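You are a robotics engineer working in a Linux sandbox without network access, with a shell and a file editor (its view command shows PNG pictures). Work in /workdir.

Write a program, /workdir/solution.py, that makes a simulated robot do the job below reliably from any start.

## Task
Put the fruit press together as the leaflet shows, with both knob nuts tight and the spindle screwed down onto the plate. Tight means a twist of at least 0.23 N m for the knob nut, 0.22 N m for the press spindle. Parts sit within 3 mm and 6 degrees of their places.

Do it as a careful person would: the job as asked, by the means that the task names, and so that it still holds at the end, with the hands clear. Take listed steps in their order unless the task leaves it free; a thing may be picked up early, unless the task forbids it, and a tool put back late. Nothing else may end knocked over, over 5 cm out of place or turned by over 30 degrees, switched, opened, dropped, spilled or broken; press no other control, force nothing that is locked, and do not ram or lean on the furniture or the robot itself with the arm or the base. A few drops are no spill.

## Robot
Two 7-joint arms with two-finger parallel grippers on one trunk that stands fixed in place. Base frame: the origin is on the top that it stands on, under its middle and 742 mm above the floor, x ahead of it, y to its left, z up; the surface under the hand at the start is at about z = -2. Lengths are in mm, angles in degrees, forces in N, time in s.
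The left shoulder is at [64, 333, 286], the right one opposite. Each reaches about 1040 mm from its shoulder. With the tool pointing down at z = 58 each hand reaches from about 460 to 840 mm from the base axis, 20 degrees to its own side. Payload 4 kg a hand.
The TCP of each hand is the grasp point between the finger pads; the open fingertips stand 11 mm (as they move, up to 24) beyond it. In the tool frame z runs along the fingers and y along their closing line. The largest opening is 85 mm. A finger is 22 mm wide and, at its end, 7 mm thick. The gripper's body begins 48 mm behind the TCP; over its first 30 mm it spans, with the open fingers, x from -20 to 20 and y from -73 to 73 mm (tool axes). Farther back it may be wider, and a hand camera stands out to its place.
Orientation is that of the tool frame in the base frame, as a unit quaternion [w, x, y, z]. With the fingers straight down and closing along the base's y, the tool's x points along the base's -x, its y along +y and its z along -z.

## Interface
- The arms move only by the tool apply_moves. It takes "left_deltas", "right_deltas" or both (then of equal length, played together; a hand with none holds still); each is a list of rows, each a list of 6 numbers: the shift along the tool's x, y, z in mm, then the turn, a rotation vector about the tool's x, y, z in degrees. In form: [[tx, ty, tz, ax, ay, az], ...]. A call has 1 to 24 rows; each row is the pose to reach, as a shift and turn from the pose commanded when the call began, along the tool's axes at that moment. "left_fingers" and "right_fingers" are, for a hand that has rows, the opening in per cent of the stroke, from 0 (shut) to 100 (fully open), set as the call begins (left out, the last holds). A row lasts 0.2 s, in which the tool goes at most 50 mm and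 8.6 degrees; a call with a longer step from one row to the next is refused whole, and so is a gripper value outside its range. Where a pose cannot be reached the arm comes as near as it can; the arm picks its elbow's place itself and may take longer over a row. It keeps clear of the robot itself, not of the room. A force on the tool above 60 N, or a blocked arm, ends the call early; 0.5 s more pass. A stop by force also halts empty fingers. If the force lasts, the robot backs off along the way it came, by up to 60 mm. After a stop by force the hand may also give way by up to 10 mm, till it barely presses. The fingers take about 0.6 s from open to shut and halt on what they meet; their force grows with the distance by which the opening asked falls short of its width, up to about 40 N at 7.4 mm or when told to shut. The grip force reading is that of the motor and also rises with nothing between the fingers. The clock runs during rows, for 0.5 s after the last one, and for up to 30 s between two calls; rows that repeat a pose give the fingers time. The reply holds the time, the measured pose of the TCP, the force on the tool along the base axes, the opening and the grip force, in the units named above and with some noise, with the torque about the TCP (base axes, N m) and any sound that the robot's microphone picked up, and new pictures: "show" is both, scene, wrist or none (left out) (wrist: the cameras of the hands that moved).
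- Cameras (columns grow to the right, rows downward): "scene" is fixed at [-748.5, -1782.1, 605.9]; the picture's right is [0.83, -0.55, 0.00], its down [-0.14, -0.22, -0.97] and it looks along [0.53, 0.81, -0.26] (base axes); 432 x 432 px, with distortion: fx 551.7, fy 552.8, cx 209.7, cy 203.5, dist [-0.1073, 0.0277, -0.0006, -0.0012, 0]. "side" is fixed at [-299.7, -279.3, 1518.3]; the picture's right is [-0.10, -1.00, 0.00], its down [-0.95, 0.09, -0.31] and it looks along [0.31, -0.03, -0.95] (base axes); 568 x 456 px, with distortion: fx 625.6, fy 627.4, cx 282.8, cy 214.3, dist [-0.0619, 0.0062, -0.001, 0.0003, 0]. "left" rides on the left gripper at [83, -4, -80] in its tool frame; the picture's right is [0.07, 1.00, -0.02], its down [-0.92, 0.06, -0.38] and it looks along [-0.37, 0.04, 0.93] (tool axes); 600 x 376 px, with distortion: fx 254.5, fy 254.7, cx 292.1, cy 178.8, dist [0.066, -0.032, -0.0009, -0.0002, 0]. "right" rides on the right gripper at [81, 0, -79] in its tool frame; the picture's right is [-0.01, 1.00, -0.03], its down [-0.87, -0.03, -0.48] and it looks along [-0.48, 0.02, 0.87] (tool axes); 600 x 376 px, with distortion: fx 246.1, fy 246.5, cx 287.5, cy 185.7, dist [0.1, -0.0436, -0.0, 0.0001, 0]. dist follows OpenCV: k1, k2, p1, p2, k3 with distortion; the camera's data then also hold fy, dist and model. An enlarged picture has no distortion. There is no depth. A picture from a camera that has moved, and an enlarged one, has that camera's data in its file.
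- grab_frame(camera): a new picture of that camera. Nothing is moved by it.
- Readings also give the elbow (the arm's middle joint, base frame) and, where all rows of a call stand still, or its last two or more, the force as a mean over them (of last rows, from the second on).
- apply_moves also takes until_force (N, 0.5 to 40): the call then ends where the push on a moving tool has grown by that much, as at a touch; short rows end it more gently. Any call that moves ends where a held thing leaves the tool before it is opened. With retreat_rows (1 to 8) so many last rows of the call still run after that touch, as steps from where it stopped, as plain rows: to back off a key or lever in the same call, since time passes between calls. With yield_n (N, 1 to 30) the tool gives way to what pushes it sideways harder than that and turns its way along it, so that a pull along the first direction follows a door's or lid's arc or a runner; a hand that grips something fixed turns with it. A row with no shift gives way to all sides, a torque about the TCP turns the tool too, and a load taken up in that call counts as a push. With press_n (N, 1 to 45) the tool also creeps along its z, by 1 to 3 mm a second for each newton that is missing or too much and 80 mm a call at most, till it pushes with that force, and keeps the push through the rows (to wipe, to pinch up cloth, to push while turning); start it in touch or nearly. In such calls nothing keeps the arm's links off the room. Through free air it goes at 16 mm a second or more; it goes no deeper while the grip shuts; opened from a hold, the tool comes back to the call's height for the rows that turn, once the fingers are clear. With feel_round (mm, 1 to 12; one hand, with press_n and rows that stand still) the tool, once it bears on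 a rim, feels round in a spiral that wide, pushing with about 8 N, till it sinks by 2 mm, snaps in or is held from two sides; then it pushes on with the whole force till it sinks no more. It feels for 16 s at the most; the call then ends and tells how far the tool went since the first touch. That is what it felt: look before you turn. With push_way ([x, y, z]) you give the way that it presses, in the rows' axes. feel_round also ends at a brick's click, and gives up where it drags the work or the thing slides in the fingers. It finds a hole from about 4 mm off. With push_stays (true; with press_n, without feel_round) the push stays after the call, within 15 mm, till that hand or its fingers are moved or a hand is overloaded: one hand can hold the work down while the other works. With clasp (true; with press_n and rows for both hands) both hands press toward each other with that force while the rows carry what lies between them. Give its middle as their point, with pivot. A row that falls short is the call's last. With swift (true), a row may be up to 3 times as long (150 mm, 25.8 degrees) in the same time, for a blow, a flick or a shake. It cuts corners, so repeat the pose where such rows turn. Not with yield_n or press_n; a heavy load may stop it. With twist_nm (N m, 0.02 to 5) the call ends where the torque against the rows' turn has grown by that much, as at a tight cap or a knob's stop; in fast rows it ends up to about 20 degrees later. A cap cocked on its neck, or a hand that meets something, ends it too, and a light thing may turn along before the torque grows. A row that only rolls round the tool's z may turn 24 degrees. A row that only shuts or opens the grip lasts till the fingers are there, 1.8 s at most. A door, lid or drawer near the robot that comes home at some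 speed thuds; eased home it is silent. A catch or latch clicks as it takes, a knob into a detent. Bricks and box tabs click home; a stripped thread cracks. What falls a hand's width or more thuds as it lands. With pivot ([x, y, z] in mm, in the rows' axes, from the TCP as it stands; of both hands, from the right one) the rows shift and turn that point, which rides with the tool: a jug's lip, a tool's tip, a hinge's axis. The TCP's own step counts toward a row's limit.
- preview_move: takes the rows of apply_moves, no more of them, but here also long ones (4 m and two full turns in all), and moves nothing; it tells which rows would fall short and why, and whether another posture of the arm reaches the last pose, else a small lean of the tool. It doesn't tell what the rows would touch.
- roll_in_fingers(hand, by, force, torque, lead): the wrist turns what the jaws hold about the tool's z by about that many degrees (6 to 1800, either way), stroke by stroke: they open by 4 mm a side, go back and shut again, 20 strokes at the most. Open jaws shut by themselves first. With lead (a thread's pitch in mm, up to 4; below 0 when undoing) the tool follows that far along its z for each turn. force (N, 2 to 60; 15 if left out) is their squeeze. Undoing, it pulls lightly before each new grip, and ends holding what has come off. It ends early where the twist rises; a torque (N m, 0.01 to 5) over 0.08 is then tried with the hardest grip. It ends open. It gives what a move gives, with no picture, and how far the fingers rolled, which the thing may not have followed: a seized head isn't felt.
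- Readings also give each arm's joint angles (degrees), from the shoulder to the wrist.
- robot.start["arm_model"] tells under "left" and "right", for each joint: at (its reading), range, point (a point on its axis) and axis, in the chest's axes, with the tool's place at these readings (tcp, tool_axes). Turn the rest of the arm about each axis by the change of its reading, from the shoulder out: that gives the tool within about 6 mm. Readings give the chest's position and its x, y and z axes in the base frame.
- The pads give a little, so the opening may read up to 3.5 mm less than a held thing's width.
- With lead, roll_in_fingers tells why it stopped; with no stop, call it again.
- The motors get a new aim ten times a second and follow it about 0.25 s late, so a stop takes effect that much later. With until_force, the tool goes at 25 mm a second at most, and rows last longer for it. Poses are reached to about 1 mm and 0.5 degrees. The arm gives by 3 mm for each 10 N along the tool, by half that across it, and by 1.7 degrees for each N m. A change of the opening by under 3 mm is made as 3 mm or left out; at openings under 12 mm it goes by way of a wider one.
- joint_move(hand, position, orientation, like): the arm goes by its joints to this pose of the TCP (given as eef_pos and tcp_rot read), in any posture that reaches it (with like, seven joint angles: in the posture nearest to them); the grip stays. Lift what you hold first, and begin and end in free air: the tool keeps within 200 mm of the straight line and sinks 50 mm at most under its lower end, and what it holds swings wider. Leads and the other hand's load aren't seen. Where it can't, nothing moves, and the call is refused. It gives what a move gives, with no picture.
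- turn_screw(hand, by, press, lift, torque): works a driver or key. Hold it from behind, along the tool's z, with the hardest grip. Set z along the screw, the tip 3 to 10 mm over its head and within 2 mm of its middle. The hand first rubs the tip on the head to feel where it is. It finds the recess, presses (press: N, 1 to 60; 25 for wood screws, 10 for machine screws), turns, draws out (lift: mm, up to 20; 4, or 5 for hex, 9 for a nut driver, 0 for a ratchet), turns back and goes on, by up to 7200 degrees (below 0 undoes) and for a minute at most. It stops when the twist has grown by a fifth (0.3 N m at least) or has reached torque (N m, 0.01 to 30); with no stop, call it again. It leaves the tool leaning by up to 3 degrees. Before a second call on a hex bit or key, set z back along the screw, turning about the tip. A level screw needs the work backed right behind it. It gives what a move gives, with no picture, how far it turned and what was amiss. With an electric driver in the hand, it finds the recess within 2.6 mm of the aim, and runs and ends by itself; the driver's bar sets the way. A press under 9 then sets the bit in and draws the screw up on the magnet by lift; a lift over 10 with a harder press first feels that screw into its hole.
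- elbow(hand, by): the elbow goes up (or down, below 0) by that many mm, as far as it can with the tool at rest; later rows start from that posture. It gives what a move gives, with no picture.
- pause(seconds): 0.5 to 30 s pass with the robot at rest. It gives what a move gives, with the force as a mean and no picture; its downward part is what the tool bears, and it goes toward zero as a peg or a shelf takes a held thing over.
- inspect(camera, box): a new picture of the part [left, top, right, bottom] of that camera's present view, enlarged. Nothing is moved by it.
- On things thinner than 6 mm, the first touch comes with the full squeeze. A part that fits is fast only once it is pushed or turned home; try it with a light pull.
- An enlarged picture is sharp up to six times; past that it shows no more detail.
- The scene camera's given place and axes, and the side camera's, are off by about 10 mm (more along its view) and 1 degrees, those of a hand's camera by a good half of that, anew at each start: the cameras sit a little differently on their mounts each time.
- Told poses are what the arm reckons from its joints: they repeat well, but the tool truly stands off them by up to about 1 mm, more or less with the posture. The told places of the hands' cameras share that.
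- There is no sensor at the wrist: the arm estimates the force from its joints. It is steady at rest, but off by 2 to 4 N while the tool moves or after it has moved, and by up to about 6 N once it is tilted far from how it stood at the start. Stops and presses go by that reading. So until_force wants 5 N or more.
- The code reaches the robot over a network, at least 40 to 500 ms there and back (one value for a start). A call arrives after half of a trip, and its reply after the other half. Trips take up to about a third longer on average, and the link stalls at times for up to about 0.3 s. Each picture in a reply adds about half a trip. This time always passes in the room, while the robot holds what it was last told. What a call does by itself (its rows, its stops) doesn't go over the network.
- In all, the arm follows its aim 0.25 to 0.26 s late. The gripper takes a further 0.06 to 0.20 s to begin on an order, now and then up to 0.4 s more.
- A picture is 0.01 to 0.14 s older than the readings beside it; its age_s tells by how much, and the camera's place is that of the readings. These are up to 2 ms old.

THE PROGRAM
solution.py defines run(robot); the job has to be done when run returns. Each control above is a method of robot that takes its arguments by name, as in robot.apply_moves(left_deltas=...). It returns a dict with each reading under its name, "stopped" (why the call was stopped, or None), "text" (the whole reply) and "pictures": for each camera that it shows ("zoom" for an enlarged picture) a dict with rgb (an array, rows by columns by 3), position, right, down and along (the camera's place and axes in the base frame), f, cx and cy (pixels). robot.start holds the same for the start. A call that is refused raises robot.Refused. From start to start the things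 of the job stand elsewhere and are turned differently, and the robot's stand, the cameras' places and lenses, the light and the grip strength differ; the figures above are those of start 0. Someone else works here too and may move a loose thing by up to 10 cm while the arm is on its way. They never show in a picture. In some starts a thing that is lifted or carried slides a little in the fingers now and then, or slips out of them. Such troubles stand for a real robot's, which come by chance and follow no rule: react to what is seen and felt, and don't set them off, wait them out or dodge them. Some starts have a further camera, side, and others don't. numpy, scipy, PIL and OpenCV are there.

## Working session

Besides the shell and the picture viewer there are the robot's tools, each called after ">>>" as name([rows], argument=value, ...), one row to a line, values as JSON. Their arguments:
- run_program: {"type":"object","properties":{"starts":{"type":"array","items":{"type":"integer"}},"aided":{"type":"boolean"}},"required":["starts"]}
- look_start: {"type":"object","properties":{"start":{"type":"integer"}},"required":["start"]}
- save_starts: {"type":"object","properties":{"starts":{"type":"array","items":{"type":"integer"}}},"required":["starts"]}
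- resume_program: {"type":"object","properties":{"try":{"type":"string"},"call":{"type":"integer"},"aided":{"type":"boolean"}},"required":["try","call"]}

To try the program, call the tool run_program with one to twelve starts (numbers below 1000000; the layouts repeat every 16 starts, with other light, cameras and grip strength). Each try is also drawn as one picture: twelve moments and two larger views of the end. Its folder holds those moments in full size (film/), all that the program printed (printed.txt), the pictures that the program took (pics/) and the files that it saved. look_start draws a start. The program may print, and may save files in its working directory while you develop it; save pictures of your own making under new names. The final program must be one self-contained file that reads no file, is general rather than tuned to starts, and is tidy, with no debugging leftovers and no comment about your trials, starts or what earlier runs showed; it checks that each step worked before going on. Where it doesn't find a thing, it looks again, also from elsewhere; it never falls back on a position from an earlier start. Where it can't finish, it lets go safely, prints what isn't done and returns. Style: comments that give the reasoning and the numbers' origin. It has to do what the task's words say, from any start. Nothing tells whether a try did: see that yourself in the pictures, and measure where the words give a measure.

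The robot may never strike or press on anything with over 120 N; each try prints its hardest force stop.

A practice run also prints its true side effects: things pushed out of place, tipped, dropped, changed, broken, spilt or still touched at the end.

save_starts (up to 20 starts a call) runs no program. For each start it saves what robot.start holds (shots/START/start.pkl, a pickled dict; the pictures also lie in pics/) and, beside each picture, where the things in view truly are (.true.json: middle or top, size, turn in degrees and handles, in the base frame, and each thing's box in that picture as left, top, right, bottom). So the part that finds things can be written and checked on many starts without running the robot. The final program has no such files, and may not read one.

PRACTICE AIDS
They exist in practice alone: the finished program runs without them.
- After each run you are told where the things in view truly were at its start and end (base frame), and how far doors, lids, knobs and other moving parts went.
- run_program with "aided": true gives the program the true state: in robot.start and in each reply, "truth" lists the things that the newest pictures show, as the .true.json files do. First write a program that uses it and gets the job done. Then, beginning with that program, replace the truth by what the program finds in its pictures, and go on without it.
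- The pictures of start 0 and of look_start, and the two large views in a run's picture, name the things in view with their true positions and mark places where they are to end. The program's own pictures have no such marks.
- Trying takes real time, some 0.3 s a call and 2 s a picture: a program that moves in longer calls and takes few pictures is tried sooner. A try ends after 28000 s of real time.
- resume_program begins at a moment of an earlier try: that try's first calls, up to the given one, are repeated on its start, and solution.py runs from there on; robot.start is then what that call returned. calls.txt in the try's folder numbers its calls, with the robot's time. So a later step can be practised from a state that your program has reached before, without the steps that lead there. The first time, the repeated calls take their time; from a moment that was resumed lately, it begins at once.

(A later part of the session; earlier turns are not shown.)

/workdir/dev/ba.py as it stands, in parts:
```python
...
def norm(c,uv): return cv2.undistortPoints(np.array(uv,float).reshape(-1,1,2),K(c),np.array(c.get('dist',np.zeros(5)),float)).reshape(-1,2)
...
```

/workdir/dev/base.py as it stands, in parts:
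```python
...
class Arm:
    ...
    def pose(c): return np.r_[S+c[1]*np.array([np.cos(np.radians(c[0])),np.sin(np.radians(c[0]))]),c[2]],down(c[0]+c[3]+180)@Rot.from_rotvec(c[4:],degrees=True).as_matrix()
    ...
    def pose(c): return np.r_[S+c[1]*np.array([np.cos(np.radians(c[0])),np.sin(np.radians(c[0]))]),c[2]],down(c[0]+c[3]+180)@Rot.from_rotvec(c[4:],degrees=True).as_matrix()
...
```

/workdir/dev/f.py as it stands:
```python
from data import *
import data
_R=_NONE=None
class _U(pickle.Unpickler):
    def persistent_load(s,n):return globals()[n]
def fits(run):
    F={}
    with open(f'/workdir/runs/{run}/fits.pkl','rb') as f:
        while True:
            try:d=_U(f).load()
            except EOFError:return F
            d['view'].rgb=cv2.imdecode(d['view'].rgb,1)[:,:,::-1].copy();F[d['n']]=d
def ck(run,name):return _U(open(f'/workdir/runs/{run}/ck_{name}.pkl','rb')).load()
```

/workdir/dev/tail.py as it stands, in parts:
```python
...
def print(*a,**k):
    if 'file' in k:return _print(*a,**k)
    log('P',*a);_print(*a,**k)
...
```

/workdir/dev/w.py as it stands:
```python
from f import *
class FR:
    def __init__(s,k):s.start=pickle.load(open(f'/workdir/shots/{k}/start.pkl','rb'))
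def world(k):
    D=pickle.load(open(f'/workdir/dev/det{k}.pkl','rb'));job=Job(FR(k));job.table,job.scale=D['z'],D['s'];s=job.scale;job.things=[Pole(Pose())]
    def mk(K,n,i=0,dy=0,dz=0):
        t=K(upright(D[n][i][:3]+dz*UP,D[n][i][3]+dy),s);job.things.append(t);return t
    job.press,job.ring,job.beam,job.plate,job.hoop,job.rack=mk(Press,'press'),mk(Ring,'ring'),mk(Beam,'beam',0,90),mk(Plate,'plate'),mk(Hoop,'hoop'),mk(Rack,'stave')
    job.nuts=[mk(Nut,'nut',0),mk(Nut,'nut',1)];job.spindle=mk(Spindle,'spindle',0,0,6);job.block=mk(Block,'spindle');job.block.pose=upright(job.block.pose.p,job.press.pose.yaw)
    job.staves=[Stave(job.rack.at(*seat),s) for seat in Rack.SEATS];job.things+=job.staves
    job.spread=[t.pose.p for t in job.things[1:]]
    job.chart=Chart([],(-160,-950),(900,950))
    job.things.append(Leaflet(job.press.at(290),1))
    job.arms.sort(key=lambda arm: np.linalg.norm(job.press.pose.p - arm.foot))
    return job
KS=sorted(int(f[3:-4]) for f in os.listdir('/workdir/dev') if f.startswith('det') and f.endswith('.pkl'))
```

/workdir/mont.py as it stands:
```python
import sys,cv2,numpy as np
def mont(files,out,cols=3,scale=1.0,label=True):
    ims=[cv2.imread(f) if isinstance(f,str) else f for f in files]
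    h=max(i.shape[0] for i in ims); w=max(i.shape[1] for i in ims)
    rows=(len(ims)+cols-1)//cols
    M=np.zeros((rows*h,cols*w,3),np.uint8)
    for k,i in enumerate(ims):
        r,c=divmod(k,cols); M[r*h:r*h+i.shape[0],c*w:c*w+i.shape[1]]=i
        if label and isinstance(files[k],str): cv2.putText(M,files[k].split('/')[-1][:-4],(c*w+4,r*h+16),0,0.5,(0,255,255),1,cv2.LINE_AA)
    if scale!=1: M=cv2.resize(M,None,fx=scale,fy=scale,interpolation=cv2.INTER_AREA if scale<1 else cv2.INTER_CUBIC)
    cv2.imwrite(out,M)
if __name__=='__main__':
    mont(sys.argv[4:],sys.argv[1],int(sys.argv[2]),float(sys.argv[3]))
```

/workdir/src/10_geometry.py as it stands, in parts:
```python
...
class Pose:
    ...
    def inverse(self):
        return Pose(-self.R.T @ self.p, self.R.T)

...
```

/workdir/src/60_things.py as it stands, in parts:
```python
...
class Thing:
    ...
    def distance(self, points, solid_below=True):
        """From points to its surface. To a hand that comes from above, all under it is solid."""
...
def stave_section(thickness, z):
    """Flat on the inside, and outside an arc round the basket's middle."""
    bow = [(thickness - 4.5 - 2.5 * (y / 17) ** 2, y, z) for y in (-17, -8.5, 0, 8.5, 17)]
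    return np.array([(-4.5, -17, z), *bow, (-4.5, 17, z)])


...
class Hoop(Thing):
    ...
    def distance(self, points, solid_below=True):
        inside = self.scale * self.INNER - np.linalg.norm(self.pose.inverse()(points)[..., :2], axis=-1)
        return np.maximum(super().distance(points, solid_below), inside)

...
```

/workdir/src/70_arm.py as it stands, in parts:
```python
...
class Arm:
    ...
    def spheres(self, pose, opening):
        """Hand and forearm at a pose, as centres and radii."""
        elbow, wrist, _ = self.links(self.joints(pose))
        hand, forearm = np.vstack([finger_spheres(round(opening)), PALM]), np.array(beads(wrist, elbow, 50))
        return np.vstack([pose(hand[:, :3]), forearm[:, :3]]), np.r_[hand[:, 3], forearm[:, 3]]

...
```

```bash
cd /workdir && awk '/^\[12[3-9] |^\[1[3-6][0-9] /' runs/024_start1/log.txt | cut -c1-230 | head -64; cd runs/024_start1; python3 ../../mont.py ../../v/a.png 4 0.6 f029.jpg f031.jpg f033.jpg f034.jpg f036.jpg f038.jpg f025.jpg f026.jpg
```

```text
[123 303s]   fit 31 stave HELD 0.59 163 x [-0.66  0.01 -0.98  0.12  0.37 -0.14] at [171.74   7.68  63.61] yaw 173.8 lean 0.4
[124 307s]     apply l (6, [-92.6, 3.9, -97.3, 0.0, 0.0, 0.0])  -> [166.8, 9.7, 308.1] F [-1.1, 1.1, 1.7] Tz -0.29 op 10.6 43.6 q3 -2.4 q7 15.1  
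[125 310s]     joint l   -> [348.4, 189.6, 307.4] F [0.1, -2.0, 0.4] Tz -0.46 op 10.6 43.8 q3 -0.6 q7 -8.9  
[126 313s]     apply l (11, [116.2, 11.2, 66.3, 0.0, 0.0, 0.0])  -> [391.0, 169.0, 182.0] F [-0.3, -1.4, 0.7] Tz -0.19 op 10.6 43.4 q3 -0.6 q7 -7.9  
[127 313s]   fit 32 stave HELD 0.46 164 x [-0.63  0.01 -0.46  0.01  0.4   0.16] at [383.99 171.06  72.02] yaw -101.8 lean 0.4
[128 316s]     apply l (5, [14.3, -0.1, 16.5, -0.0, -0.4, -0.2])  -> [391.4, 168.7, 160.3] F [0.3, -0.8, 0.2] Tz -0.25 op 10.6 43.5 q3 -0.6 q7 -7.7  
[129 316s]   fit 33 stave ring  0.81 143 x [ 0.53 -0.09 -0.21  0.    0.   -0.34] at [394.67 221.74  23.41] yaw -12.0 lean 0.0
[130 316s]   fit 34 stave HELD 0.53 166 x [-0.12 -0.17 -0.18  0.05  0.35  0.15] at [384.36 171.03  50.6 ] yaw -101.9 lean 0.4
[131 318s]     apply l (6, [-0.1, 0.1, 0.3, 0.0, -0.0, 0.0])  -> [391.2, 168.6, 159.7] F [0.9, -0.7, 1.1] Tz -0.33 op 10.6 44.3 q3 -0.6 q7 -7.7  
[132 320s]     apply l (9, [17.3, -0.0, 20.2, 0.0, 0.0, 0.0]) {'until_force': 12} -> [391.7, 168.5, 158.1] F [0.1, -0.9, 1.8] Tz -0.28 op 10.6 44.0 q3 -0.7 q7 -7.7 stopped in row 4 (left hand): the force on the tool changed by as 
[133 321s]     apply l (2, [-1.3, 0.1, -1.4, -0.0, 0.0, -0.1])  -> [391.5, 168.6, 160.1] F [1.0, -0.8, 0.6] Tz -0.21 op 10.6 43.8 q3 -0.7 q7 -7.7  
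[134 321s]   fit 35 stave ring  0.80 142 x [ 0.03 -0.02 -0.06  0.    0.   -0.03] at [394.69 221.71  23.35] yaw -12.0 lean 0.0
[135 321s]   fit 36 stave HELD 0.42 168 x [-0.18  0.09 -0.17  0.09  0.79  0.09] at [386.16 170.47  50.66] yaw -102.1 lean 1.4
[136 324s]     apply l (6, [-1.0, -0.0, 1.3, -0.1, 0.0, -0.1])  -> [389.9, 169.1, 159.6] F [0.0, -1.1, 0.2] Tz -0.31 op 10.6 43.5 q3 -0.6 q7 -7.9  
[137 326s]     apply l (9, [17.6, -0.0, 20.3, 0.0, 0.0, 0.0]) {'until_force': 12} -> [389.8, 169.2, 158.0] F [-0.4, -0.4, 1.2] Tz -0.23 op 10.6 43.3 q3 -0.7 q7 -7.9 stopped in row 4 (left hand): the force on the tool changed by as
[138 327s]     apply l (2, [0.6, 0.3, -2.5, 0.3, -1.3, 0.2])  -> [391.6, 168.4, 159.7] F [-0.4, -0.5, 0.4] Tz -0.32 op 10.6 43.2 q3 -0.7 q7 -7.8  
[139 327s]   fit 37 stave ring  0.78 143 x [0.04 0.04 0.01 0.   0.   0.01] at [394.74 221.73  23.36] yaw -12.0 lean 0.0
[140 327s]   fit 38 stave HELD 0.39 172 x [-0.09 -0.08  0.11  0.08  0.09  0.11] at [383.38 171.1   50.43] yaw -102.2 lean 0.1
[141 327s]   fit 39 stave HELD 0.38 177 x [-0.26  0.01  0.05  0.11  0.38  0.06] at [383.79 171.03  50.6 ] yaw -102.2 lean 0.2
[142 330s]     apply l (6, [0.4, 0.4, -0.2, -0.1, 0.0, -0.1])  -> [391.5, 167.9, 159.7] F [0.3, -1.5, 1.0] Tz -0.35 op 10.6 43.5 q3 -0.8 q7 -7.8  
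[143 332s]     apply l (6, [0.4, 0.1, -0.2, -0.1, 0.0, -0.1])  -> [392.6, 167.6, 159.0] F [0.6, -1.8, 0.9] Tz -0.37 op 10.6 43.9 q3 -0.8 q7 -7.8  
[144 334s]     apply l (6, [-0.5, 0.0, -0.0, -0.1, 0.0, -0.1])  -> [392.3, 167.6, 159.4] F [1.7, -1.6, 0.3] Tz -0.27 op 10.6 44.1 q3 -0.8 q7 -7.9  
[145 336s]     apply l (9, [17.8, -0.0, 20.0, 0.0, 0.0, 0.0]) {'until_force': 12} -> [392.8, 167.4, 157.6] F [1.2, -1.7, 1.3] Tz -0.3 op 10.6 43.5 q3 -0.8 q7 -7.8 stopped in row 4 (left hand): the force on the tool changed by as m
[146 337s]     apply l (2, [-2.2, -0.9, -0.7, -0.1, 0.5, -0.1])  -> [390.8, 168.9, 159.3] F [1.0, -1.9, 0.6] Tz -0.44 op 10.6 43.4 q3 -0.8 q7 -7.9  
[147 337s]   fit 40 stave ring  0.82 144 x [-0.2   0.06  0.02  0.    0.   -0.01] at [394.55 221.83  23.39] yaw -12.0 lean 0.0
[148 337s]   fit 41 stave HELD 0.43 169 x [ 0.03 -0.03  0.18  0.12  0.14  0.08] at [383.64 171.23  49.83] yaw -101.9 lean 0.5
[149 340s]     apply l (6, [-0.1, -0.5, -0.3, 0.0, -0.0, 0.0])  -> [391.4, 169.6, 160.0] F [0.8, -0.6, 1.4] Tz -0.32 op 10.6 43.6 q3 -0.8 q7 -7.8  
[150 342s]     apply l (10, [18.1, -0.0, 20.3, 0.0, 0.0, 0.0]) {'until_force': 12} -> [391.4, 169.3, 157.8] F [0.8, -0.8, 0.9] Tz -0.22 op 10.6 44.0 q3 -0.8 q7 -7.8 stopped in row 5 (left hand): the force on the tool changed by as
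[151 343s]     apply l (2, [-0.9, 0.7, -1.8, -0.0, -0.2, 0.0])  -> [391.2, 168.4, 159.8] F [1.1, -0.7, 0.5] Tz -0.26 op 10.6 43.9 q3 -0.9 q7 -7.9  
[152 343s]   fit 42 stave ring  0.76 143 x [ 0.08 -0.11  0.05  0.    0.   -0.04] at [394.6  221.71  23.44] yaw -12.0 lean 0.0
[153 343s]   fit 43 stave HELD 0.47 182 x [-0.2   0.03 -0.2   0.16  0.3  -0.12] at [383.84 171.16  50.68] yaw -102.1 lean 0.4
[154 346s]     apply l (6, [0.5, 0.1, -0.1, -0.0, 0.0, -0.0])  -> [392.3, 168.0, 159.6] F [1.6, -0.9, 0.9] Tz -0.21 op 10.6 43.5 q3 -0.9 q7 -7.9  
[155 348s]     apply l (6, [-0.2, 0.0, 0.3, 0.0, -0.0, 0.0])  -> [391.5, 168.3, 159.0] F [1.7, -1.6, 1.0] Tz -0.15 op 10.6 44.1 q3 -0.9 q7 -7.9  
[156 350s]     apply l (6, [-0.0, 0.1, -0.4, 0.0, -0.0, 0.0])  -> [392.0, 168.1, 159.4] F [0.2, -0.8, 1.3] Tz -0.09 op 10.6 43.5 q3 -0.9 q7 -7.9  
[157 351s]     apply l (9, [17.9, -0.0, 20.0, 0.0, 0.0, 0.0]) {'until_force': 12} -> [392.2, 168.0, 157.8] F [0.7, -0.8, 1.8] Tz -0.09 op 10.6 44.2 q3 -1.0 q7 -7.9 stopped in row 4 (left hand): the force on the tool changed by as 
[158 352s]     apply l (2, [-1.4, -0.4, -0.9, -0.2, -0.2, 0.1])  -> [391.3, 168.1, 159.6] F [0.6, -0.2, 1.3] Tz -0.01 op 10.6 43.7 q3 -1.0 q7 -8.0  
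[159 352s]   fit 44 stave ring  0.77 143 x [ 0.11  0.04 -0.16  0.    0.    0.04] at [394.72 221.72  23.28] yaw -12.0 lean 0.0
[160 352s]   fit 45 stave HELD 0.44 169 x [-0.04 -0.2   0.13  0.09 -0.02  0.12] at [383.63 171.07  50.42] yaw -102.3 lean 0.3
[161 355s]     apply l (10, [18.2, -0.1, 20.1, 0.0, 0.0, 0.0]) {'until_force': 12} -> [391.7, 168.1, 157.7] F [0.7, -0.6, 2.2] Tz -0.14 op 10.6 43.9 q3 -1.0 q7 -7.9 stopped in row 4 (left hand): the force on the tool changed by as
[161 355s] P Trouble with stave 3: the stave doesn't go in
[162 357s]     apply l (7, [-20.0, 0.0, -22.3, 0.0, 0.0, 0.0])  -> [391.5, 168.4, 187.8] F [1.1, -0.1, 0.0] Tz -0.32 op 10.6 44.0 q3 -1.1 q7 -8.4  
[163 361s]     apply l (11, [-220.6, -13.7, -162.8, 0.0, 0.0, 0.0])  -> [363.9, 182.4, 333.5] F [0.7, -1.4, 1.5] Tz -0.3 op 10.6 43.7 q3 -17.5 q7 -17.7  ['left hand out of reach, approached as far as the arm can: row 6 (row 6: joi
[164 362s]     apply l (6, [-100.4, -5.4, -75.0, 0.3, -0.3, 0.2])  -> [363.2, 182.9, 336.3] F [0.6, -2.0, 1.4] Tz -0.38 op 10.6 43.4 q3 -21.7 q7 -19.7  ['left hand out of reach, approached as far as the arm can: row 1 (row 1: join
[164 362s] P While backing off: the left hand did not arrive (out of reach)
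[164 362s] TAKE stave [356.8  184.89 227.02] left cost 7.7 grip [  2.57  -0.   113.87] yaw 180 tilt 8
[165 363s]     apply l (2, [-18.2, -6.3, 15.9, 0.0, 0.0, 0.0])  -> [340.6, 193.5, 336.2] F [1.4, -1.5, 1.0] Tz -0.19 op 10.6 43.4 q3 -21.9 q7 -18.9  
[166 369s]     joint l   -> [354.6, 182.4, 410.8] F [0.7, -0.9, -0.2] Tz -0.17 op 10.6 43.7 q3 -4.1 q7 -111.4  
[167 370s]     apply l (2, [0.0, 0.0, 0.0, 0.0, 0.0, 0.0]) {'left_fingers': 51.6} -> [355.1, 183.5, 410.5] F [0.9, -1.0, 0.2] Tz -0.14 op 43.9 0.1 q3 -4.0 q7 -111.7  ['heard: thud']
[168 370s]   fit 46 stave HELD 0.11 189 x [0.22 0.51 0.54 0.   0.   2.56] at [371.17 259.67 334.34] yaw -10.1 lean 49.9
[169 379s]     joint l   -> [251.6, 301.4, 580.7] F [1.3, 0.3, 1.4] Tz -0.05 op 43.9 0.0 q3 0.9 q7 35.5  
```

View /workdir/v/a.png

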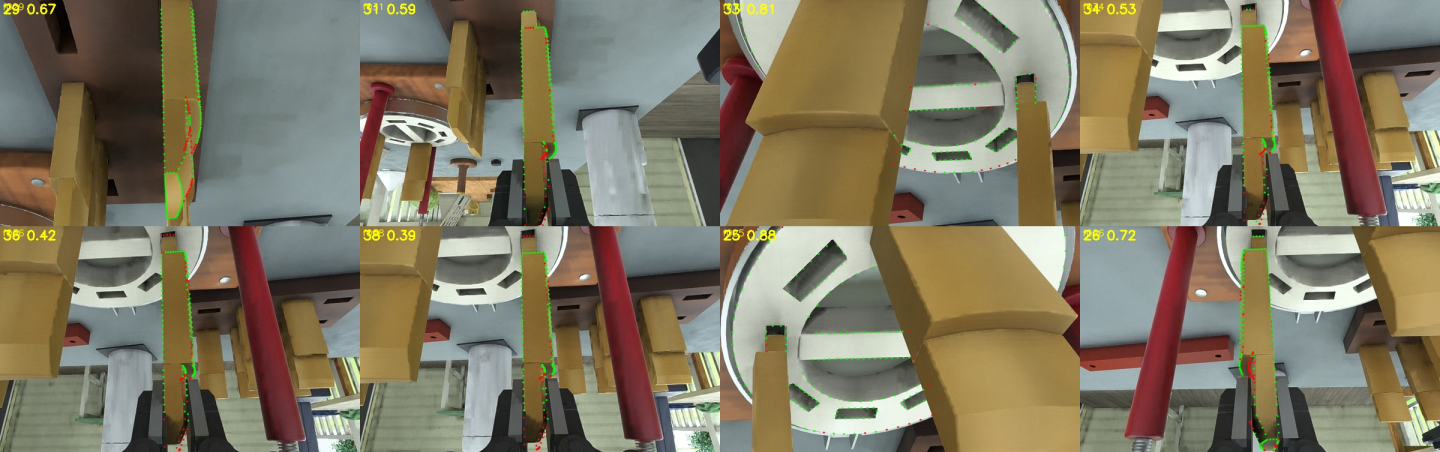

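```bash
cd /workdir && cat > dev/q.py <<'EOF'
from w import *
F=fits('024_start1');job=ck('024_start1','stave3');arm=job.arms[0]
for n in (25,26,33,34,36,43):
    d=F[n];v=d['view'];obs=[t for t in d['things'] if np.linalg.norm(t.pose.p[:2]-v.tool.p[:2])<130 and t.pose.p[2]<40]
    c,r=arm.spheres(v.tool,10.6)
    print(n,[(t.name,round((t.distance(c)-r).min(),1),v.tool.inverse()(c[(t.distance(c)-r).argmin()]).round()) for t in obs])
    print('  eye',v.eye.p,[ (t['name'],t['centre'],t['yaw'],t.get('tilt')) for t in d['truth'] if t['name'] in('stave','stave ring') and t['centre'][0]>330])
st=[t for t in F[33]['things'] if t.name=='stave' and t.pose.p[0]>430][0]
print(F[33]['view'].tool.inverse()(st.pose(stave_section(6.5,118))))
cv2.imwrite('/workdir/v/a.png',np.hstack([cv2.resize(F[n]['view'].rgb[:,:,::-1],None,fx=1.3,fy=1.3) for n in (33,25)]))
EOF
python3 dev/q.py
```

```text
25 [('press base', np.float64(14.9), array([ -7., -30., -27.])), ('stave ring', np.float64(91.8), array([ 7.,  9., 21.])), ('stave', np.float64(24.8), array([ 13.,  13., -20.]))]
  eye [512.61 256.18 182.75] [('stave ring', [405.0, 220.0, 35.0], -101.0, 0), ('stave', [449.0, 211.0, 87.0], -101.0, 0), ('stave', [405.0, 277.0, 109.0], -11.0, 0)]
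26 [('press base', np.float64(14.9), array([ -7., -30., -27.])), ('stave ring', np.float64(91.5), array([ 7.,  9., 21.])), ('stave', np.float64(24.8), array([ 13.,  13., -20.]))]
  eye [512.72 256.18 182.85] [('stave ring', [405.0, 220.0, 35.0], -101.0, 0), ('stave', [449.0, 211.0, 87.0], -101.0, 0), ('stave', [405.0, 277.0, 109.0], -11.0, 0)]
33 [('press base', np.float64(12.9), array([ -3.,  31., -27.])), ('stave ring', np.float64(89.2), array([ 7., -9., 21.])), ('stave', np.float64(20.5), array([  7., -20., -22.])), ('stave', np.float64(50.1), array([  3., -52., -59.]))]
  eye [495.33 149.05 162.36] [('stave ring', [406.0, 220.0, 35.0], -101.0, 0), ('stave', [383.0, 168.0, 107.0], 169.0, 1), ('stave', [449.0, 211.0, 87.0], -101.0, 0), ('stave', [406.0, 276.0, 87.0], -12.0, 0)]
34 [('press base', np.float64(12.9), array([ -3.,  31., -27.])), ('stave ring', np.float64(89.4), array([ 7., -9., 21.])), ('stave', np.float64(20.5), array([  7., -20., -22.])), ('stave', np.float64(50.1), array([  3., -52., -59.]))]
  eye [495.33 149.05 162.36] [('stave ring', [406.0, 220.0, 35.0], -101.0, 0), ('stave', [383.0, 168.0, 107.0], 169.0, 1), ('stave', [449.0, 211.0, 87.0], -101.0, 0), ('stave', [406.0, 276.0, 87.0], -12.0, 0)]
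36 [('press base', np.float64(12.8), array([ -3.,  30., -27.])), ('stave ring', np.float64(89.3), array([ 7., -9., 21.])), ('stave', np.float64(20.5), array([  7., -20., -22.])), ('stave', np.float64(50.2), array([  3., -52., -59.]))]
  eye [495.65 148.74 162.64] [('stave ring', [406.0, 220.0, 35.0], -101.0, 0), ('stave', [383.0, 168.0, 107.0], 169.0, 1), ('stave', [449.0, 211.0, 87.0], -101.0, 0), ('stave', [406.0, 276.0, 87.0], -12.0, 0)]
43 [('press base', np.float64(12.9), array([ -3.,  30., -27.])), ('stave ring', np.float64(89.1), array([ 7., -9., 21.])), ('stave', np.float64(20.3), array([ 13., -13., -28.])), ('stave', np.float64(50.7), array([ -3., -46., -51.]))]
  eye [495.42 149.14 159.78] [('stave ring', [406.0, 220.0, 35.0], -101.0, 0), ('stave', [382.0, 168.0, 107.0], 169.0, 2), ('stave', [449.0, 211.0, 87.0], -101.0, 0), ('stave', [406.0, 276.0, 87.0], -12.0, 0)]
[[ 39.65 -36.6  -15.55]
 [ 42.68 -36.67 -18.15]
 [ 43.98 -45.2  -19.28]
 [ 44.33 -53.71 -19.6 ]
 [ 43.72 -62.2  -19.1 ]
 [ 42.17 -70.66 -17.79]
 [ 39.13 -70.59 -15.18]]
```

View /workdir/v/a.png

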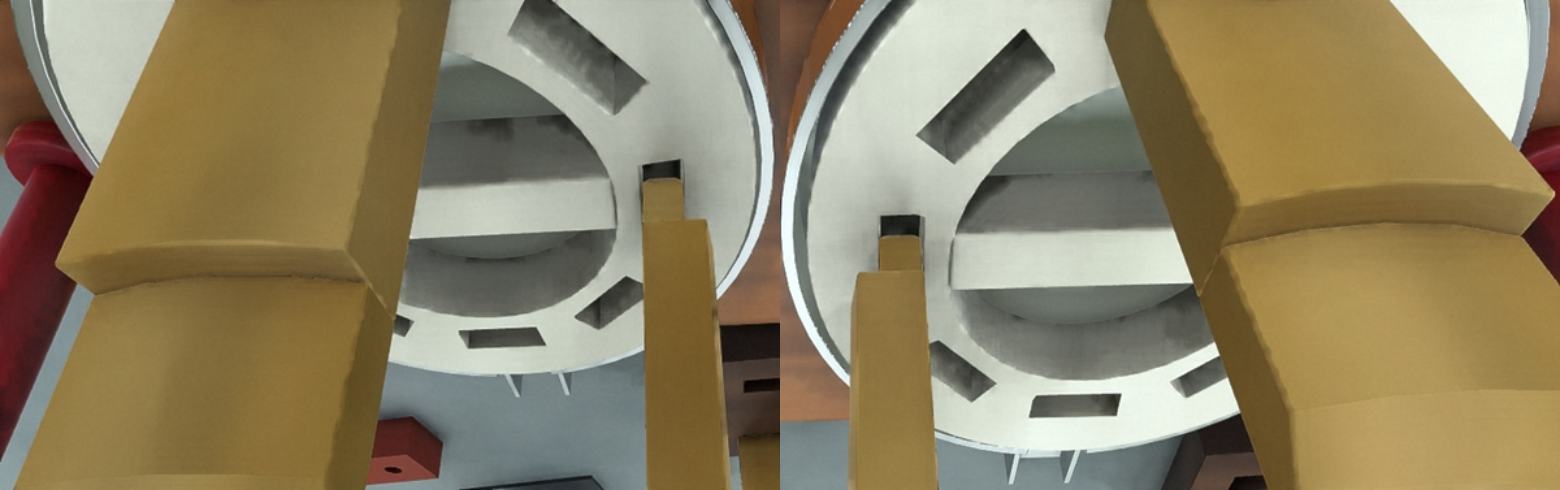

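```bash
cd /workdir && grep -n "CHECKPOINT\|Trouble\|studs" runs/024_start2/log.txt | cut -c1-200 | head -20; awk '/CHECKPOINT hoop/{f=1} f' runs/024_start2/log.txt | cut -c1-210 | head -90
```

```text
1:[0 0s] CHECKPOINT findingtheparts 0
43:[42 146s] P studs [370.4  116.52 191.83] [401.2  311.23 191.99] -0.8207213589848266 -2.195335490546716 0.9571731802007809
44:[42 146s] CHECKPOINT stavering 42
57:[52 165s] P Trouble with the stave ring: the stave ring slipped out of the fingers
83:[76 216s] CHECKPOINT stave1 76
108:[98 269s] CHECKPOINT stave2 98
135:[122 312s] CHECKPOINT stave3 122
161:[145 352s] CHECKPOINT stave4 145
187:[168 392s] CHECKPOINT stave5 168
212:[190 430s] CHECKPOINT stave6 190
238:[213 477s] CHECKPOINT stave7 213
264:[236 517s] CHECKPOINT stave8 236
291:[260 568s] CHECKPOINT hoop 260
453:[399 966s] P Trouble with the hoop: the hoop doesn't settle on the staves' shoulders
605:[526 1353s] P Trouble with the hoop: the hoop doesn't settle on the staves' shoulders
757:[653 1740s] P Trouble with the hoop: the hoop doesn't settle on the staves' shoulders
909:[780 2128s] P Trouble with the hoop: the hoop doesn't settle on the staves' shoulders
1061:[907 2514s] P Trouble with the hoop: the hoop doesn't settle on the staves' shoulders
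1213:[1034 2902s] P Trouble with the hoop: the hoop doesn't settle on the staves' shoulders
[260 568s] CHECKPOINT hoop 260
[260 568s] STEP the hoop
[260 568s] TAKE iron hoop [ 336.  -196.    -2.2] left cost 10.6 grip [ 44.47 -37.32  36.68] yaw -130 tilt 0
[261 571s]     apply l (3, [-0.5, -0.1, -47.5, 0.0, 0.0, 0.0])  -> [344.7, 185.5, 252.0] F [1.4, 1.7, -1.7] Tz -0.09 op 20.5 0.1 q3 9.8 q7 30.1  
[262 575s]     joint l   -> [380.7, -233.6, 251.2] F [3.0, 0.6, 0.3] Tz 0.02 op 20.5 0.1 q3 -1.9 q7 69.0  
[263 578s]     apply l (12, [0.0, 0.0, 147.3, 0.0, 0.0, 0.0]) {'left_fingers': 22.2} -> [380.1, -233.5, 104.3] F [3.6, 1.7, 2.1] Tz 0.14 op 20.5 0.1 q3 -1.1 q7 68.9  
[264 578s]   fit 80 iron hoop  0.62 132 x [-2.12  1.12 -0.12  0.    0.    0.  ] at [ 333.88 -194.88   -2.31] yaw 0.0 lean 0.0
[265 581s]     apply l (8, [0.5, 2.3, 32.1, 0.0, 0.0, 0.0]) {'until_force': 12} -> [378.3, -231.9, 72.4] F [0.5, 0.9, 1.0] Tz 0.11 op 20.5 0.0 q3 -1.3 q7 68.6  
[266 581s]   fit 81 iron hoop  0.59 124 x [-0.03 -0.01  0.15  0.    0.    0.  ] at [ 333.85 -194.89   -2.16] yaw 0.0 lean 0.0
[267 584s]     apply l (9, [0.0, 0.0, 37.8, 0.0, 0.0, 0.0]) {'until_force': 12} -> [378.5, -232.2, 33.7] F [0.6, -1.9, 2.0] Tz 0.17 op 20.5 0.1 q3 -1.5 q7 68.4  
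[268 586s]     apply l (4, [0.0, 0.0, 0.0, 0.0, 0.0, 0.0]) {'left_fingers': 0.0} -> [378.6, -232.4, 34.1] F [0.9, -2.0, 2.3] Tz 0.17 op 3.8 77.8 q3 -1.5 q7 68.4  
[269 589s]     apply l (7, [0.0, 0.0, -55.0, 0.0, 0.0, 0.0])  -> [378.2, -232.6, 89.5] F [1.8, 1.2, -1.4] Tz 0.11 op 3.8 77.0 q3 -0.5 q7 69.0  
[270 589s]   fit 82 iron hoop HELD 0.90 104 x [-0.02 -0.71 -0.11  0.23  0.07  0.  ] at [ 334.33 -195.65   52.74] yaw -0.2 lean 0.6
[271 592s]     apply l (7, [0.0, 0.0, -175.0, 0.0, 0.0, 0.0])  -> [378.5, -232.1, 265.0] F [1.3, 1.2, -2.6] Tz 0.14 op 3.8 76.9 q3 -1.4 q7 69.0  
[272 595s]     joint l   -> [443.3, 203.4, 264.8] F [3.4, 0.5, -1.2] Tz 0.16 op 3.8 77.3 q3 0.8 q7 82.5  
[273 597s]     apply l (6, [0.3, -0.4, 60.9, 0.0, 0.0, 0.0])  -> [443.1, 203.5, 203.4] F [1.1, 0.6, -1.1] Tz 0.35 op 3.8 76.7 q3 0.3 q7 82.3  
[274 597s]   fit 83 iron hoop HELD 0.61 106 x [ 0.44  0.17 -0.35  0.41  0.19 -0.05] at [386.26 213.81 167.2 ] yaw 29.2 lean 0.5
[275 600s]     apply l (5, [-0.3, -0.4, 21.3, -0.4, -0.2, 0.1])  -> [443.1, 203.5, 182.4] F [0.9, 0.1, 0.5] Tz 0.08 op 3.8 76.8 q3 0.3 q7 81.9  
[276 600s]   fit 84 stave ring  0.55 97 x [ 0.28 -0.08 -0.24  0.    0.    0.17] at [386.42 213.79  22.58] yaw -10.4 lean 0.0
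[277 600s]   fit 85 iron hoop HELD 0.64 105 x [-0.53 -0.17 -0.1   0.2  -0.    0.06] at [386.53 214.56 146.3 ] yaw 29.1 lean 0.4
[278 603s]     apply l (6, [0.5, -0.0, 0.0, -0.0, 0.0, -0.3])  -> [443.1, 203.1, 182.1] F [-0.5, 1.4, -3.7] Tz -0.03 op 3.8 76.8 q3 0.2 q7 81.4  
[279 605s]     apply l (7, [0.2, -0.3, 19.2, 0.0, 0.0, 0.0]) {'until_force': 12} -> [443.4, 203.1, 167.8] F [1.9, 2.4, -0.7] Tz 0.14 op 3.8 77.1 q3 0.0 q7 81.4 stopped in row 7 (left hand): the force on the too
[280 605s]   fit 86 iron hoop HELD 0.53 80 x [ 0.05  0.25 -0.72  1.07  0.42 -0.01] at [386.66 213.37 131.67] yaw 29.7 lean 1.2
[281 608s]     apply l (4, [0.0, 0.0, 0.0, 0.0, 0.0, 0.0]) {'left_fingers': 22.2} -> [443.4, 203.0, 168.2] F [2.2, 0.7, 1.1] Tz 0.1 op 18.9 0.1 q3 0.0 q7 81.3  
[282 610s]     apply l (7, [-0.6, 1.1, -70.0, 0.0, 0.0, 0.0])  -> [442.8, 203.8, 238.7] F [1.1, 0.5, -1.9] Tz -0.04 op 18.9 0.0 q3 -0.5 q7 81.3  
[283 613s]     joint l   -> [400.9, 265.2, 247.2] F [3.3, -2.6, 0.0] Tz -0.22 op 18.9 0.1 q3 0.2 q7 114.2  
[284 614s]     apply l (2, [0.0, 0.0, 0.0, 0.0, 0.0, 0.0]) {'left_fingers': 100.0} -> [401.0, 265.0, 247.1] F [3.3, -2.6, 0.1] Tz -0.24 op 84.8 0.0 q3 0.2 q7 114.1  
[286 628s]     joint l   -> [371.0, 162.4, 247.3] F [1.0, 1.5, -0.9] Tz 0.09 op 84.8 0.1 q3 2.1 q7 -120.3  
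[287 629s]     apply l (2, [0.0, 0.0, 0.0, 0.0, 0.0, 0.0]) {'left_fingers': 100.0} -> [371.0, 162.4, 247.4] F [1.0, 1.5, -1.0] Tz 0.1 op 84.8 0.1 q3 2.1 q7 -120.3  
[288 629s]   pin 88 iron hoop [0.13 0.12] x [ 0.1  -0.41 -4.21 -0.02  0.07] at [386.42 213.79 110.55]
[288 629s] P hoop False [ 0.61 -0.09  0.  ]
[289 638s]     joint l   -> [452.5, 225.1, 225.8] F [0.4, -0.8, -0.2] Tz 0.12 op 84.8 0.0 q3 -1.0 q7 17.5  
[290 639s]     apply l (2, [0.0, 0.0, 0.0, 0.0, 0.0, 0.0]) {'left_fingers': 0.0} -> [452.5, 225.0, 225.7] F [1.6, -1.3, 1.0] Tz 0.03 op 0.0 61.8 q3 -1.1 q7 17.8  
[291 641s]     apply l (3, [0.0, 0.0, 30.0, 0.0, 0.0, 0.0])  -> [452.1, 225.2, 196.1] F [1.7, 0.9, 1.5] Tz 0.14 op 0.0 62.5 q3 -1.2 q7 17.7  
[292 644s]     apply l (15, [0.0, 0.0, 43.0, 0.0, 0.0, 0.0]) {'until_force': 12} -> [452.1, 225.0, 153.1] F [1.6, -0.9, 2.0] Tz 0.16 op 0.0 62.3 q3 -1.2 q7 17.5  
[292 644s] P pat [-0.24  0.01 -2.81]
[293 646s]     apply l (4, [0.0, 0.0, -43.0, 0.0, 0.0, 0.0])  -> [451.9, 225.1, 196.0] F [0.7, 0.6, -2.2] Tz 0.17 op 0.0 62.6 q3 -1.4 q7 17.5  
[294 648s]     apply l (6, [-98.5, 90.5, 0.0, 0.0, 0.0, 0.0])  -> [320.0, 202.8, 196.1] F [2.6, 0.1, -0.1] Tz 0.06 op 0.0 62.2 q3 -5.4 q7 6.1  
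[295 652s]     apply l (15, [0.0, 0.0, 43.0, 0.0, 0.0, 0.0]) {'until_force': 12} -> [320.2, 202.6, 152.7] F [1.5, 1.6, 0.9] Tz 0.2 op 0.0 62.2 q3 -5.3 q7 5.2  
[295 652s] P pat [-0.29  0.01 -3.21]
[296 654s]     apply l (4, [0.0, 0.0, -43.0, 0.0, 0.0, 0.0])  -> [320.3, 203.1, 196.3] F [1.5, -0.9, 0.3] Tz 0.03 op 0.0 62.5 q3 -5.6 q7 6.2  
[297 655s]     apply l (5, [-0.0, -90.5, 0.0, 0.0, 0.0, 0.0])  -> [370.0, 278.6, 195.8] F [1.4, 0.7, 0.1] Tz 0.11 op 0.0 63.0 q3 0.5 q7 24.0  
[298 659s]     apply l (15, [0.0, 0.0, 43.0, 0.0, 0.0, 0.0]) {'until_force': 12} -> [370.2, 278.7, 154.4] F [2.3, 0.4, 5.9] Tz 0.28 op 0.0 62.5 q3 0.4 q7 23.5  
[298 659s] P pat [ 0.52  0.17 -1.51]
[299 661s]     apply l (4, [0.0, 0.0, -43.0, 0.0, 0.0, 0.0])  -> [369.5, 278.5, 195.8] F [0.7, 0.2, -2.3] Tz 0.13 op 0.0 62.2 q3 0.3 q7 23.8  
[300 663s]     apply l (6, [98.5, 90.5, 0.0, 0.0, 0.0, 0.0])  -> [403.2, 148.9, 195.2] F [-0.5, 1.5, 0.1] Tz 0.2 op 0.0 62.3 q3 -2.0 q7 4.4  
[301 667s]     apply l (15, [0.0, 0.0, 43.0, 0.0, 0.0, 0.0]) {'until_force': 12} -> [403.7, 149.3, 153.7] F [2.3, 1.0, 3.4] Tz 0.16 op 0.0 62.5 q3 -2.1 q7 4.6  
[301 667s] P pat [ 0.55  0.25 -2.21]
[302 668s]     apply l (4, [0.0, 0.0, -43.0, 0.0, 0.0, 0.0])  -> [403.4, 149.1, 196.5] F [0.0, -0.3, -1.4] Tz 0.03 op 0.0 62.5 q3 -2.3 q7 4.4  
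[303 670s]     apply l (2, [0.0, 0.0, -25.9, 0.0, 0.0, 0.0])  -> [402.9, 149.0, 221.6] F [1.9, -0.1, 0.0] Tz 0.14 op 0.0 62.2 q3 -2.4 q7 4.5  
[304 676s]     joint l   -> [400.2, 265.1, 247.3] F [0.9, -1.1, -0.8] Tz 0.11 op 0.0 62.4 q3 -3.3 q7 113.0  
[305 678s]     apply l (2, [0.0, 0.0, 0.0, 0.0, 0.0, 0.0]) {'left_fingers': 100.0} -> [400.3, 265.0, 247.1] F [2.0, -1.4, -0.1] Tz 0.05 op 85.1 0.0 q3 -3.4 q7 113.1  
[307 691s]     joint l   -> [371.1, 162.3, 247.0] F [2.4, 2.8, -2.0] Tz 0.22 op 85.1 0.1 q3 1.4 q7 -120.8  
[308 693s]     apply l (2, [0.0, 0.0, 0.0, 0.0, 0.0, 0.0]) {'left_fingers': 100.0} -> [371.3, 162.2, 247.2] F [2.3, 2.7, -2.1] Tz 0.23 op 85.1 0.0 q3 1.4 q7 -120.8  
[309 693s]   pin 90 iron hoop [0.31 0.27] x [-1.13  3.88 -2.79  0.29  0.06] at [386.42 213.79 110.55]
[309 693s] P hoop False [ 0.61 -0.09  0.  ]
[310 701s]     joint l   -> [452.3, 225.3, 226.2] F [1.1, -1.2, -1.2] Tz 0.16 op 85.1 0.0 q3 -0.5 q7 18.3  
[311 703s]     apply l (2, [0.0, 0.0, 0.0, 0.0, 0.0, 0.0]) {'left_fingers': 0.0} -> [452.2, 225.3, 226.1] F [1.1, -1.1, -1.1] Tz 0.16 op 0.0 63.9 q3 -0.5 q7 18.2  
[312 704s]     apply l (3, [0.0, 0.0, 30.0, 0.0, 0.0, 0.0])  -> [452.2, 225.2, 195.9] F [2.0, 3.6, 1.8] Tz 0.18 op 0.0 64.6 q3 -0.6 q7 18.2  
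[313 708s]     apply l (15, [0.0, 0.0, 43.0, 0.0, 0.0, 0.0]) {'until_force': 12} -> [452.8, 225.1, 153.4] F [0.1, 1.7, 0.6] Tz 0.24 op 0.0 64.2 q3 -0.7 q7 18.1  
[313 708s] P pat [ 0.46  0.11 -2.51]
[314 710s]     apply l (4, [0.0, 0.0, -43.0, 0.0, 0.0, 0.0])  -> [452.4, 224.9, 195.9] F [1.5, 1.9, -2.0] Tz 0.2 op 0.0 64.3 q3 -0.8 q7 18.0  
[315 712s]     apply l (6, [-98.5, 90.5, 0.0, 0.0, 0.0, 0.0])  -> [320.4, 202.4, 195.8] F [2.5, 0.1, -0.1] Tz 0.18 op 0.0 64.3 q3 -4.8 q7 6.5  
[316 716s]     apply l (15, [0.0, 0.0, 43.0, 0.0, 0.0, 0.0]) {'until_force': 12} -> [320.1, 202.6, 152.7] F [1.2, 0.1, -0.2] Tz 0.18 op 0.0 64.4 q3 -4.8 q7 5.7  
[316 716s] P pat [-0.39  0.01 -3.21]
[317 717s]     apply l (4, [0.0, 0.0, -43.0, 0.0, 0.0, 0.0])  -> [320.5, 202.7, 196.3] F [2.4, -0.1, -1.4] Tz -0.04 op 0.0 64.2 q3 -5.0 q7 6.6  
[318 719s]     apply l (5, [-0.0, -90.5, 0.0, 0.0, 0.0, 0.0])  -> [369.6, 279.0, 195.8] F [0.7, 1.3, -0.5] Tz 0.1 op 0.0 64.8 q3 1.1 q7 24.4  
[319 723s]     apply l (15, [0.0, 0.0, 43.0, 0.0, 0.0, 0.0]) {'until_force': 12} -> [370.0, 278.3, 154.4] F [1.0, -0.4, 3.8] Tz 0.15 op 0.0 64.7 q3 0.9 q7 24.2  
[319 723s] P pat [ 0.32 -0.23 -1.51]
[320 724s]     apply l (4, [0.0, 0.0, -43.0, 0.0, 0.0, 0.0])  -> [369.6, 278.5, 196.1] F [-0.8, 0.8, -1.4] Tz 0.21 op 0.0 64.4 q3 0.8 q7 24.2  
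[321 726s]     apply l (6, [98.5, 90.5, 0.0, 0.0, 0.0, 0.0])  -> [402.8, 148.8, 195.7] F [1.2, 1.6, 1.1] Tz 0.16 op 0.0 64.2 q3 -2.0 q7 4.7  
[322 730s]     apply l (15, [0.0, 0.0, 43.0, 0.0, 0.0, 0.0]) {'until_force': 12} -> [403.6, 149.6, 153.9] F [2.8, 0.1, 2.1] Tz 0.19 op 0.0 64.5 q3 -2.1 q7 4.8  
[322 730s] P pat [ 0.45  0.55 -2.01]
[323 732s]     apply l (4, [0.0, 0.0, -43.0, 0.0, 0.0, 0.0])  -> [403.1, 149.3, 195.9] F [0.2, -0.4, -2.9] Tz 0.18 op 0.0 64.0 q3 -2.3 q7 4.7  
[324 733s]     apply l (2, [0.0, 0.0, -25.9, 0.0, 0.0, 0.0])  -> [403.5, 148.9, 222.1] F [2.6, -0.2, -2.8] Tz 0.16 op 0.0 64.6 q3 -2.4 q7 4.8  
[325 740s]     joint l   -> [400.8, 265.8, 247.7] F [1.7, -2.1, -1.3] Tz 0.13 op 0.0 64.4 q3 -1.1 q7 113.9  
[326 742s]     apply l (2, [0.0, 0.0, 0.0, 0.0, 0.0, 0.0]) {'left_fingers': 100.0} -> [400.5, 265.5, 247.3] F [2.4, -0.9, -0.6] Tz 0.02 op 85.1 0.0 q3 -1.1 q7 113.6  
[328 755s]     joint l   -> [370.8, 162.6, 247.3] F [0.9, 0.0, 0.4] Tz 0.2 op 85.1 0.0 q3 0.9 q7 -120.4  
[329 756s]     apply l (2, [0.0, 0.0, 0.0, 0.0, 0.0, 0.0]) {'left_fingers': 100.0} -> [370.9, 162.6, 247.3] F [0.9, 0.0, 0.4] Tz 0.2 op 85.1 0.0 q3 0.9 q7 -120.4  
[330 756s]   pin 92 iron hoop [0.39 0.4 ] x [-0.8   4.48 -2.84  0.08  0.03] at [386.42 213.79 110.55]
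[330 756s] P hoop False [ 0.61 -0.09  0.  ]
[331 765s]     joint l   -> [452.0, 225.0, 225.9] F [0.9, -0.4, 0.3] Tz 0.1 op 85.1 0.1 q3 0.0 q7 18.1  
[332 766s]     apply l (2, [0.0, 0.0, 0.0, 0.0, 0.0, 0.0]) {'left_fingers': 0.0} -> [451.9, 225.0, 225.6] F [0.8, -0.4, 0.2] Tz 0.11 op 0.0 64.3 q3 0.0 q7 18.1  
[333 768s]     apply l (3, [0.0, 0.0, 30.0, 0.0, 0.0, 0.0])  -> [452.0, 225.1, 195.4] F [1.4, 0.8, -0.4] Tz 0.12 op 0.0 64.4 q3 -0.1 q7 18.1  
[334 772s]     apply l (15, [0.0, 0.0, 43.0, 0.0, 0.0, 0.0]) {'until_force': 12} -> [452.8, 225.1, 152.7] F [1.4, 2.5, 3.7] Tz 0.11 op 0.0 64.4 q3 -0.2 q7 18.0  
[334 772s] P pat [ 0.46  0.11 -3.21]
[335 773s]     apply l (4, [0.0, 0.0, -43.0, 0.0, 0.0, 0.0])  -> [452.1, 224.9, 195.9] F [0.3, 2.5, -1.3] Tz 0.09 op 0.0 65.2 q3 -0.4 q7 17.9  
[336 775s]     apply l (6, [-98.5, 90.5, 0.0, 0.0, 0.0, 0.0])  -> [320.0, 202.6, 195.8] F [2.8, 0.0, -1.3] Tz 0.23 op 0.0 64.6 q3 -4.4 q7 6.3  
[337 779s]     apply l (15, [0.0, 0.0, 43.0, 0.0, 0.0, 0.0]) {'until_force': 12} -> [320.9, 202.5, 152.7] F [0.2, -0.2, 2.3] Tz 0.32 op 0.0 63.7 q3 -4.3 q7 5.6  
[337 779s] P pat [ 0.41 -0.09 -3.21]
```

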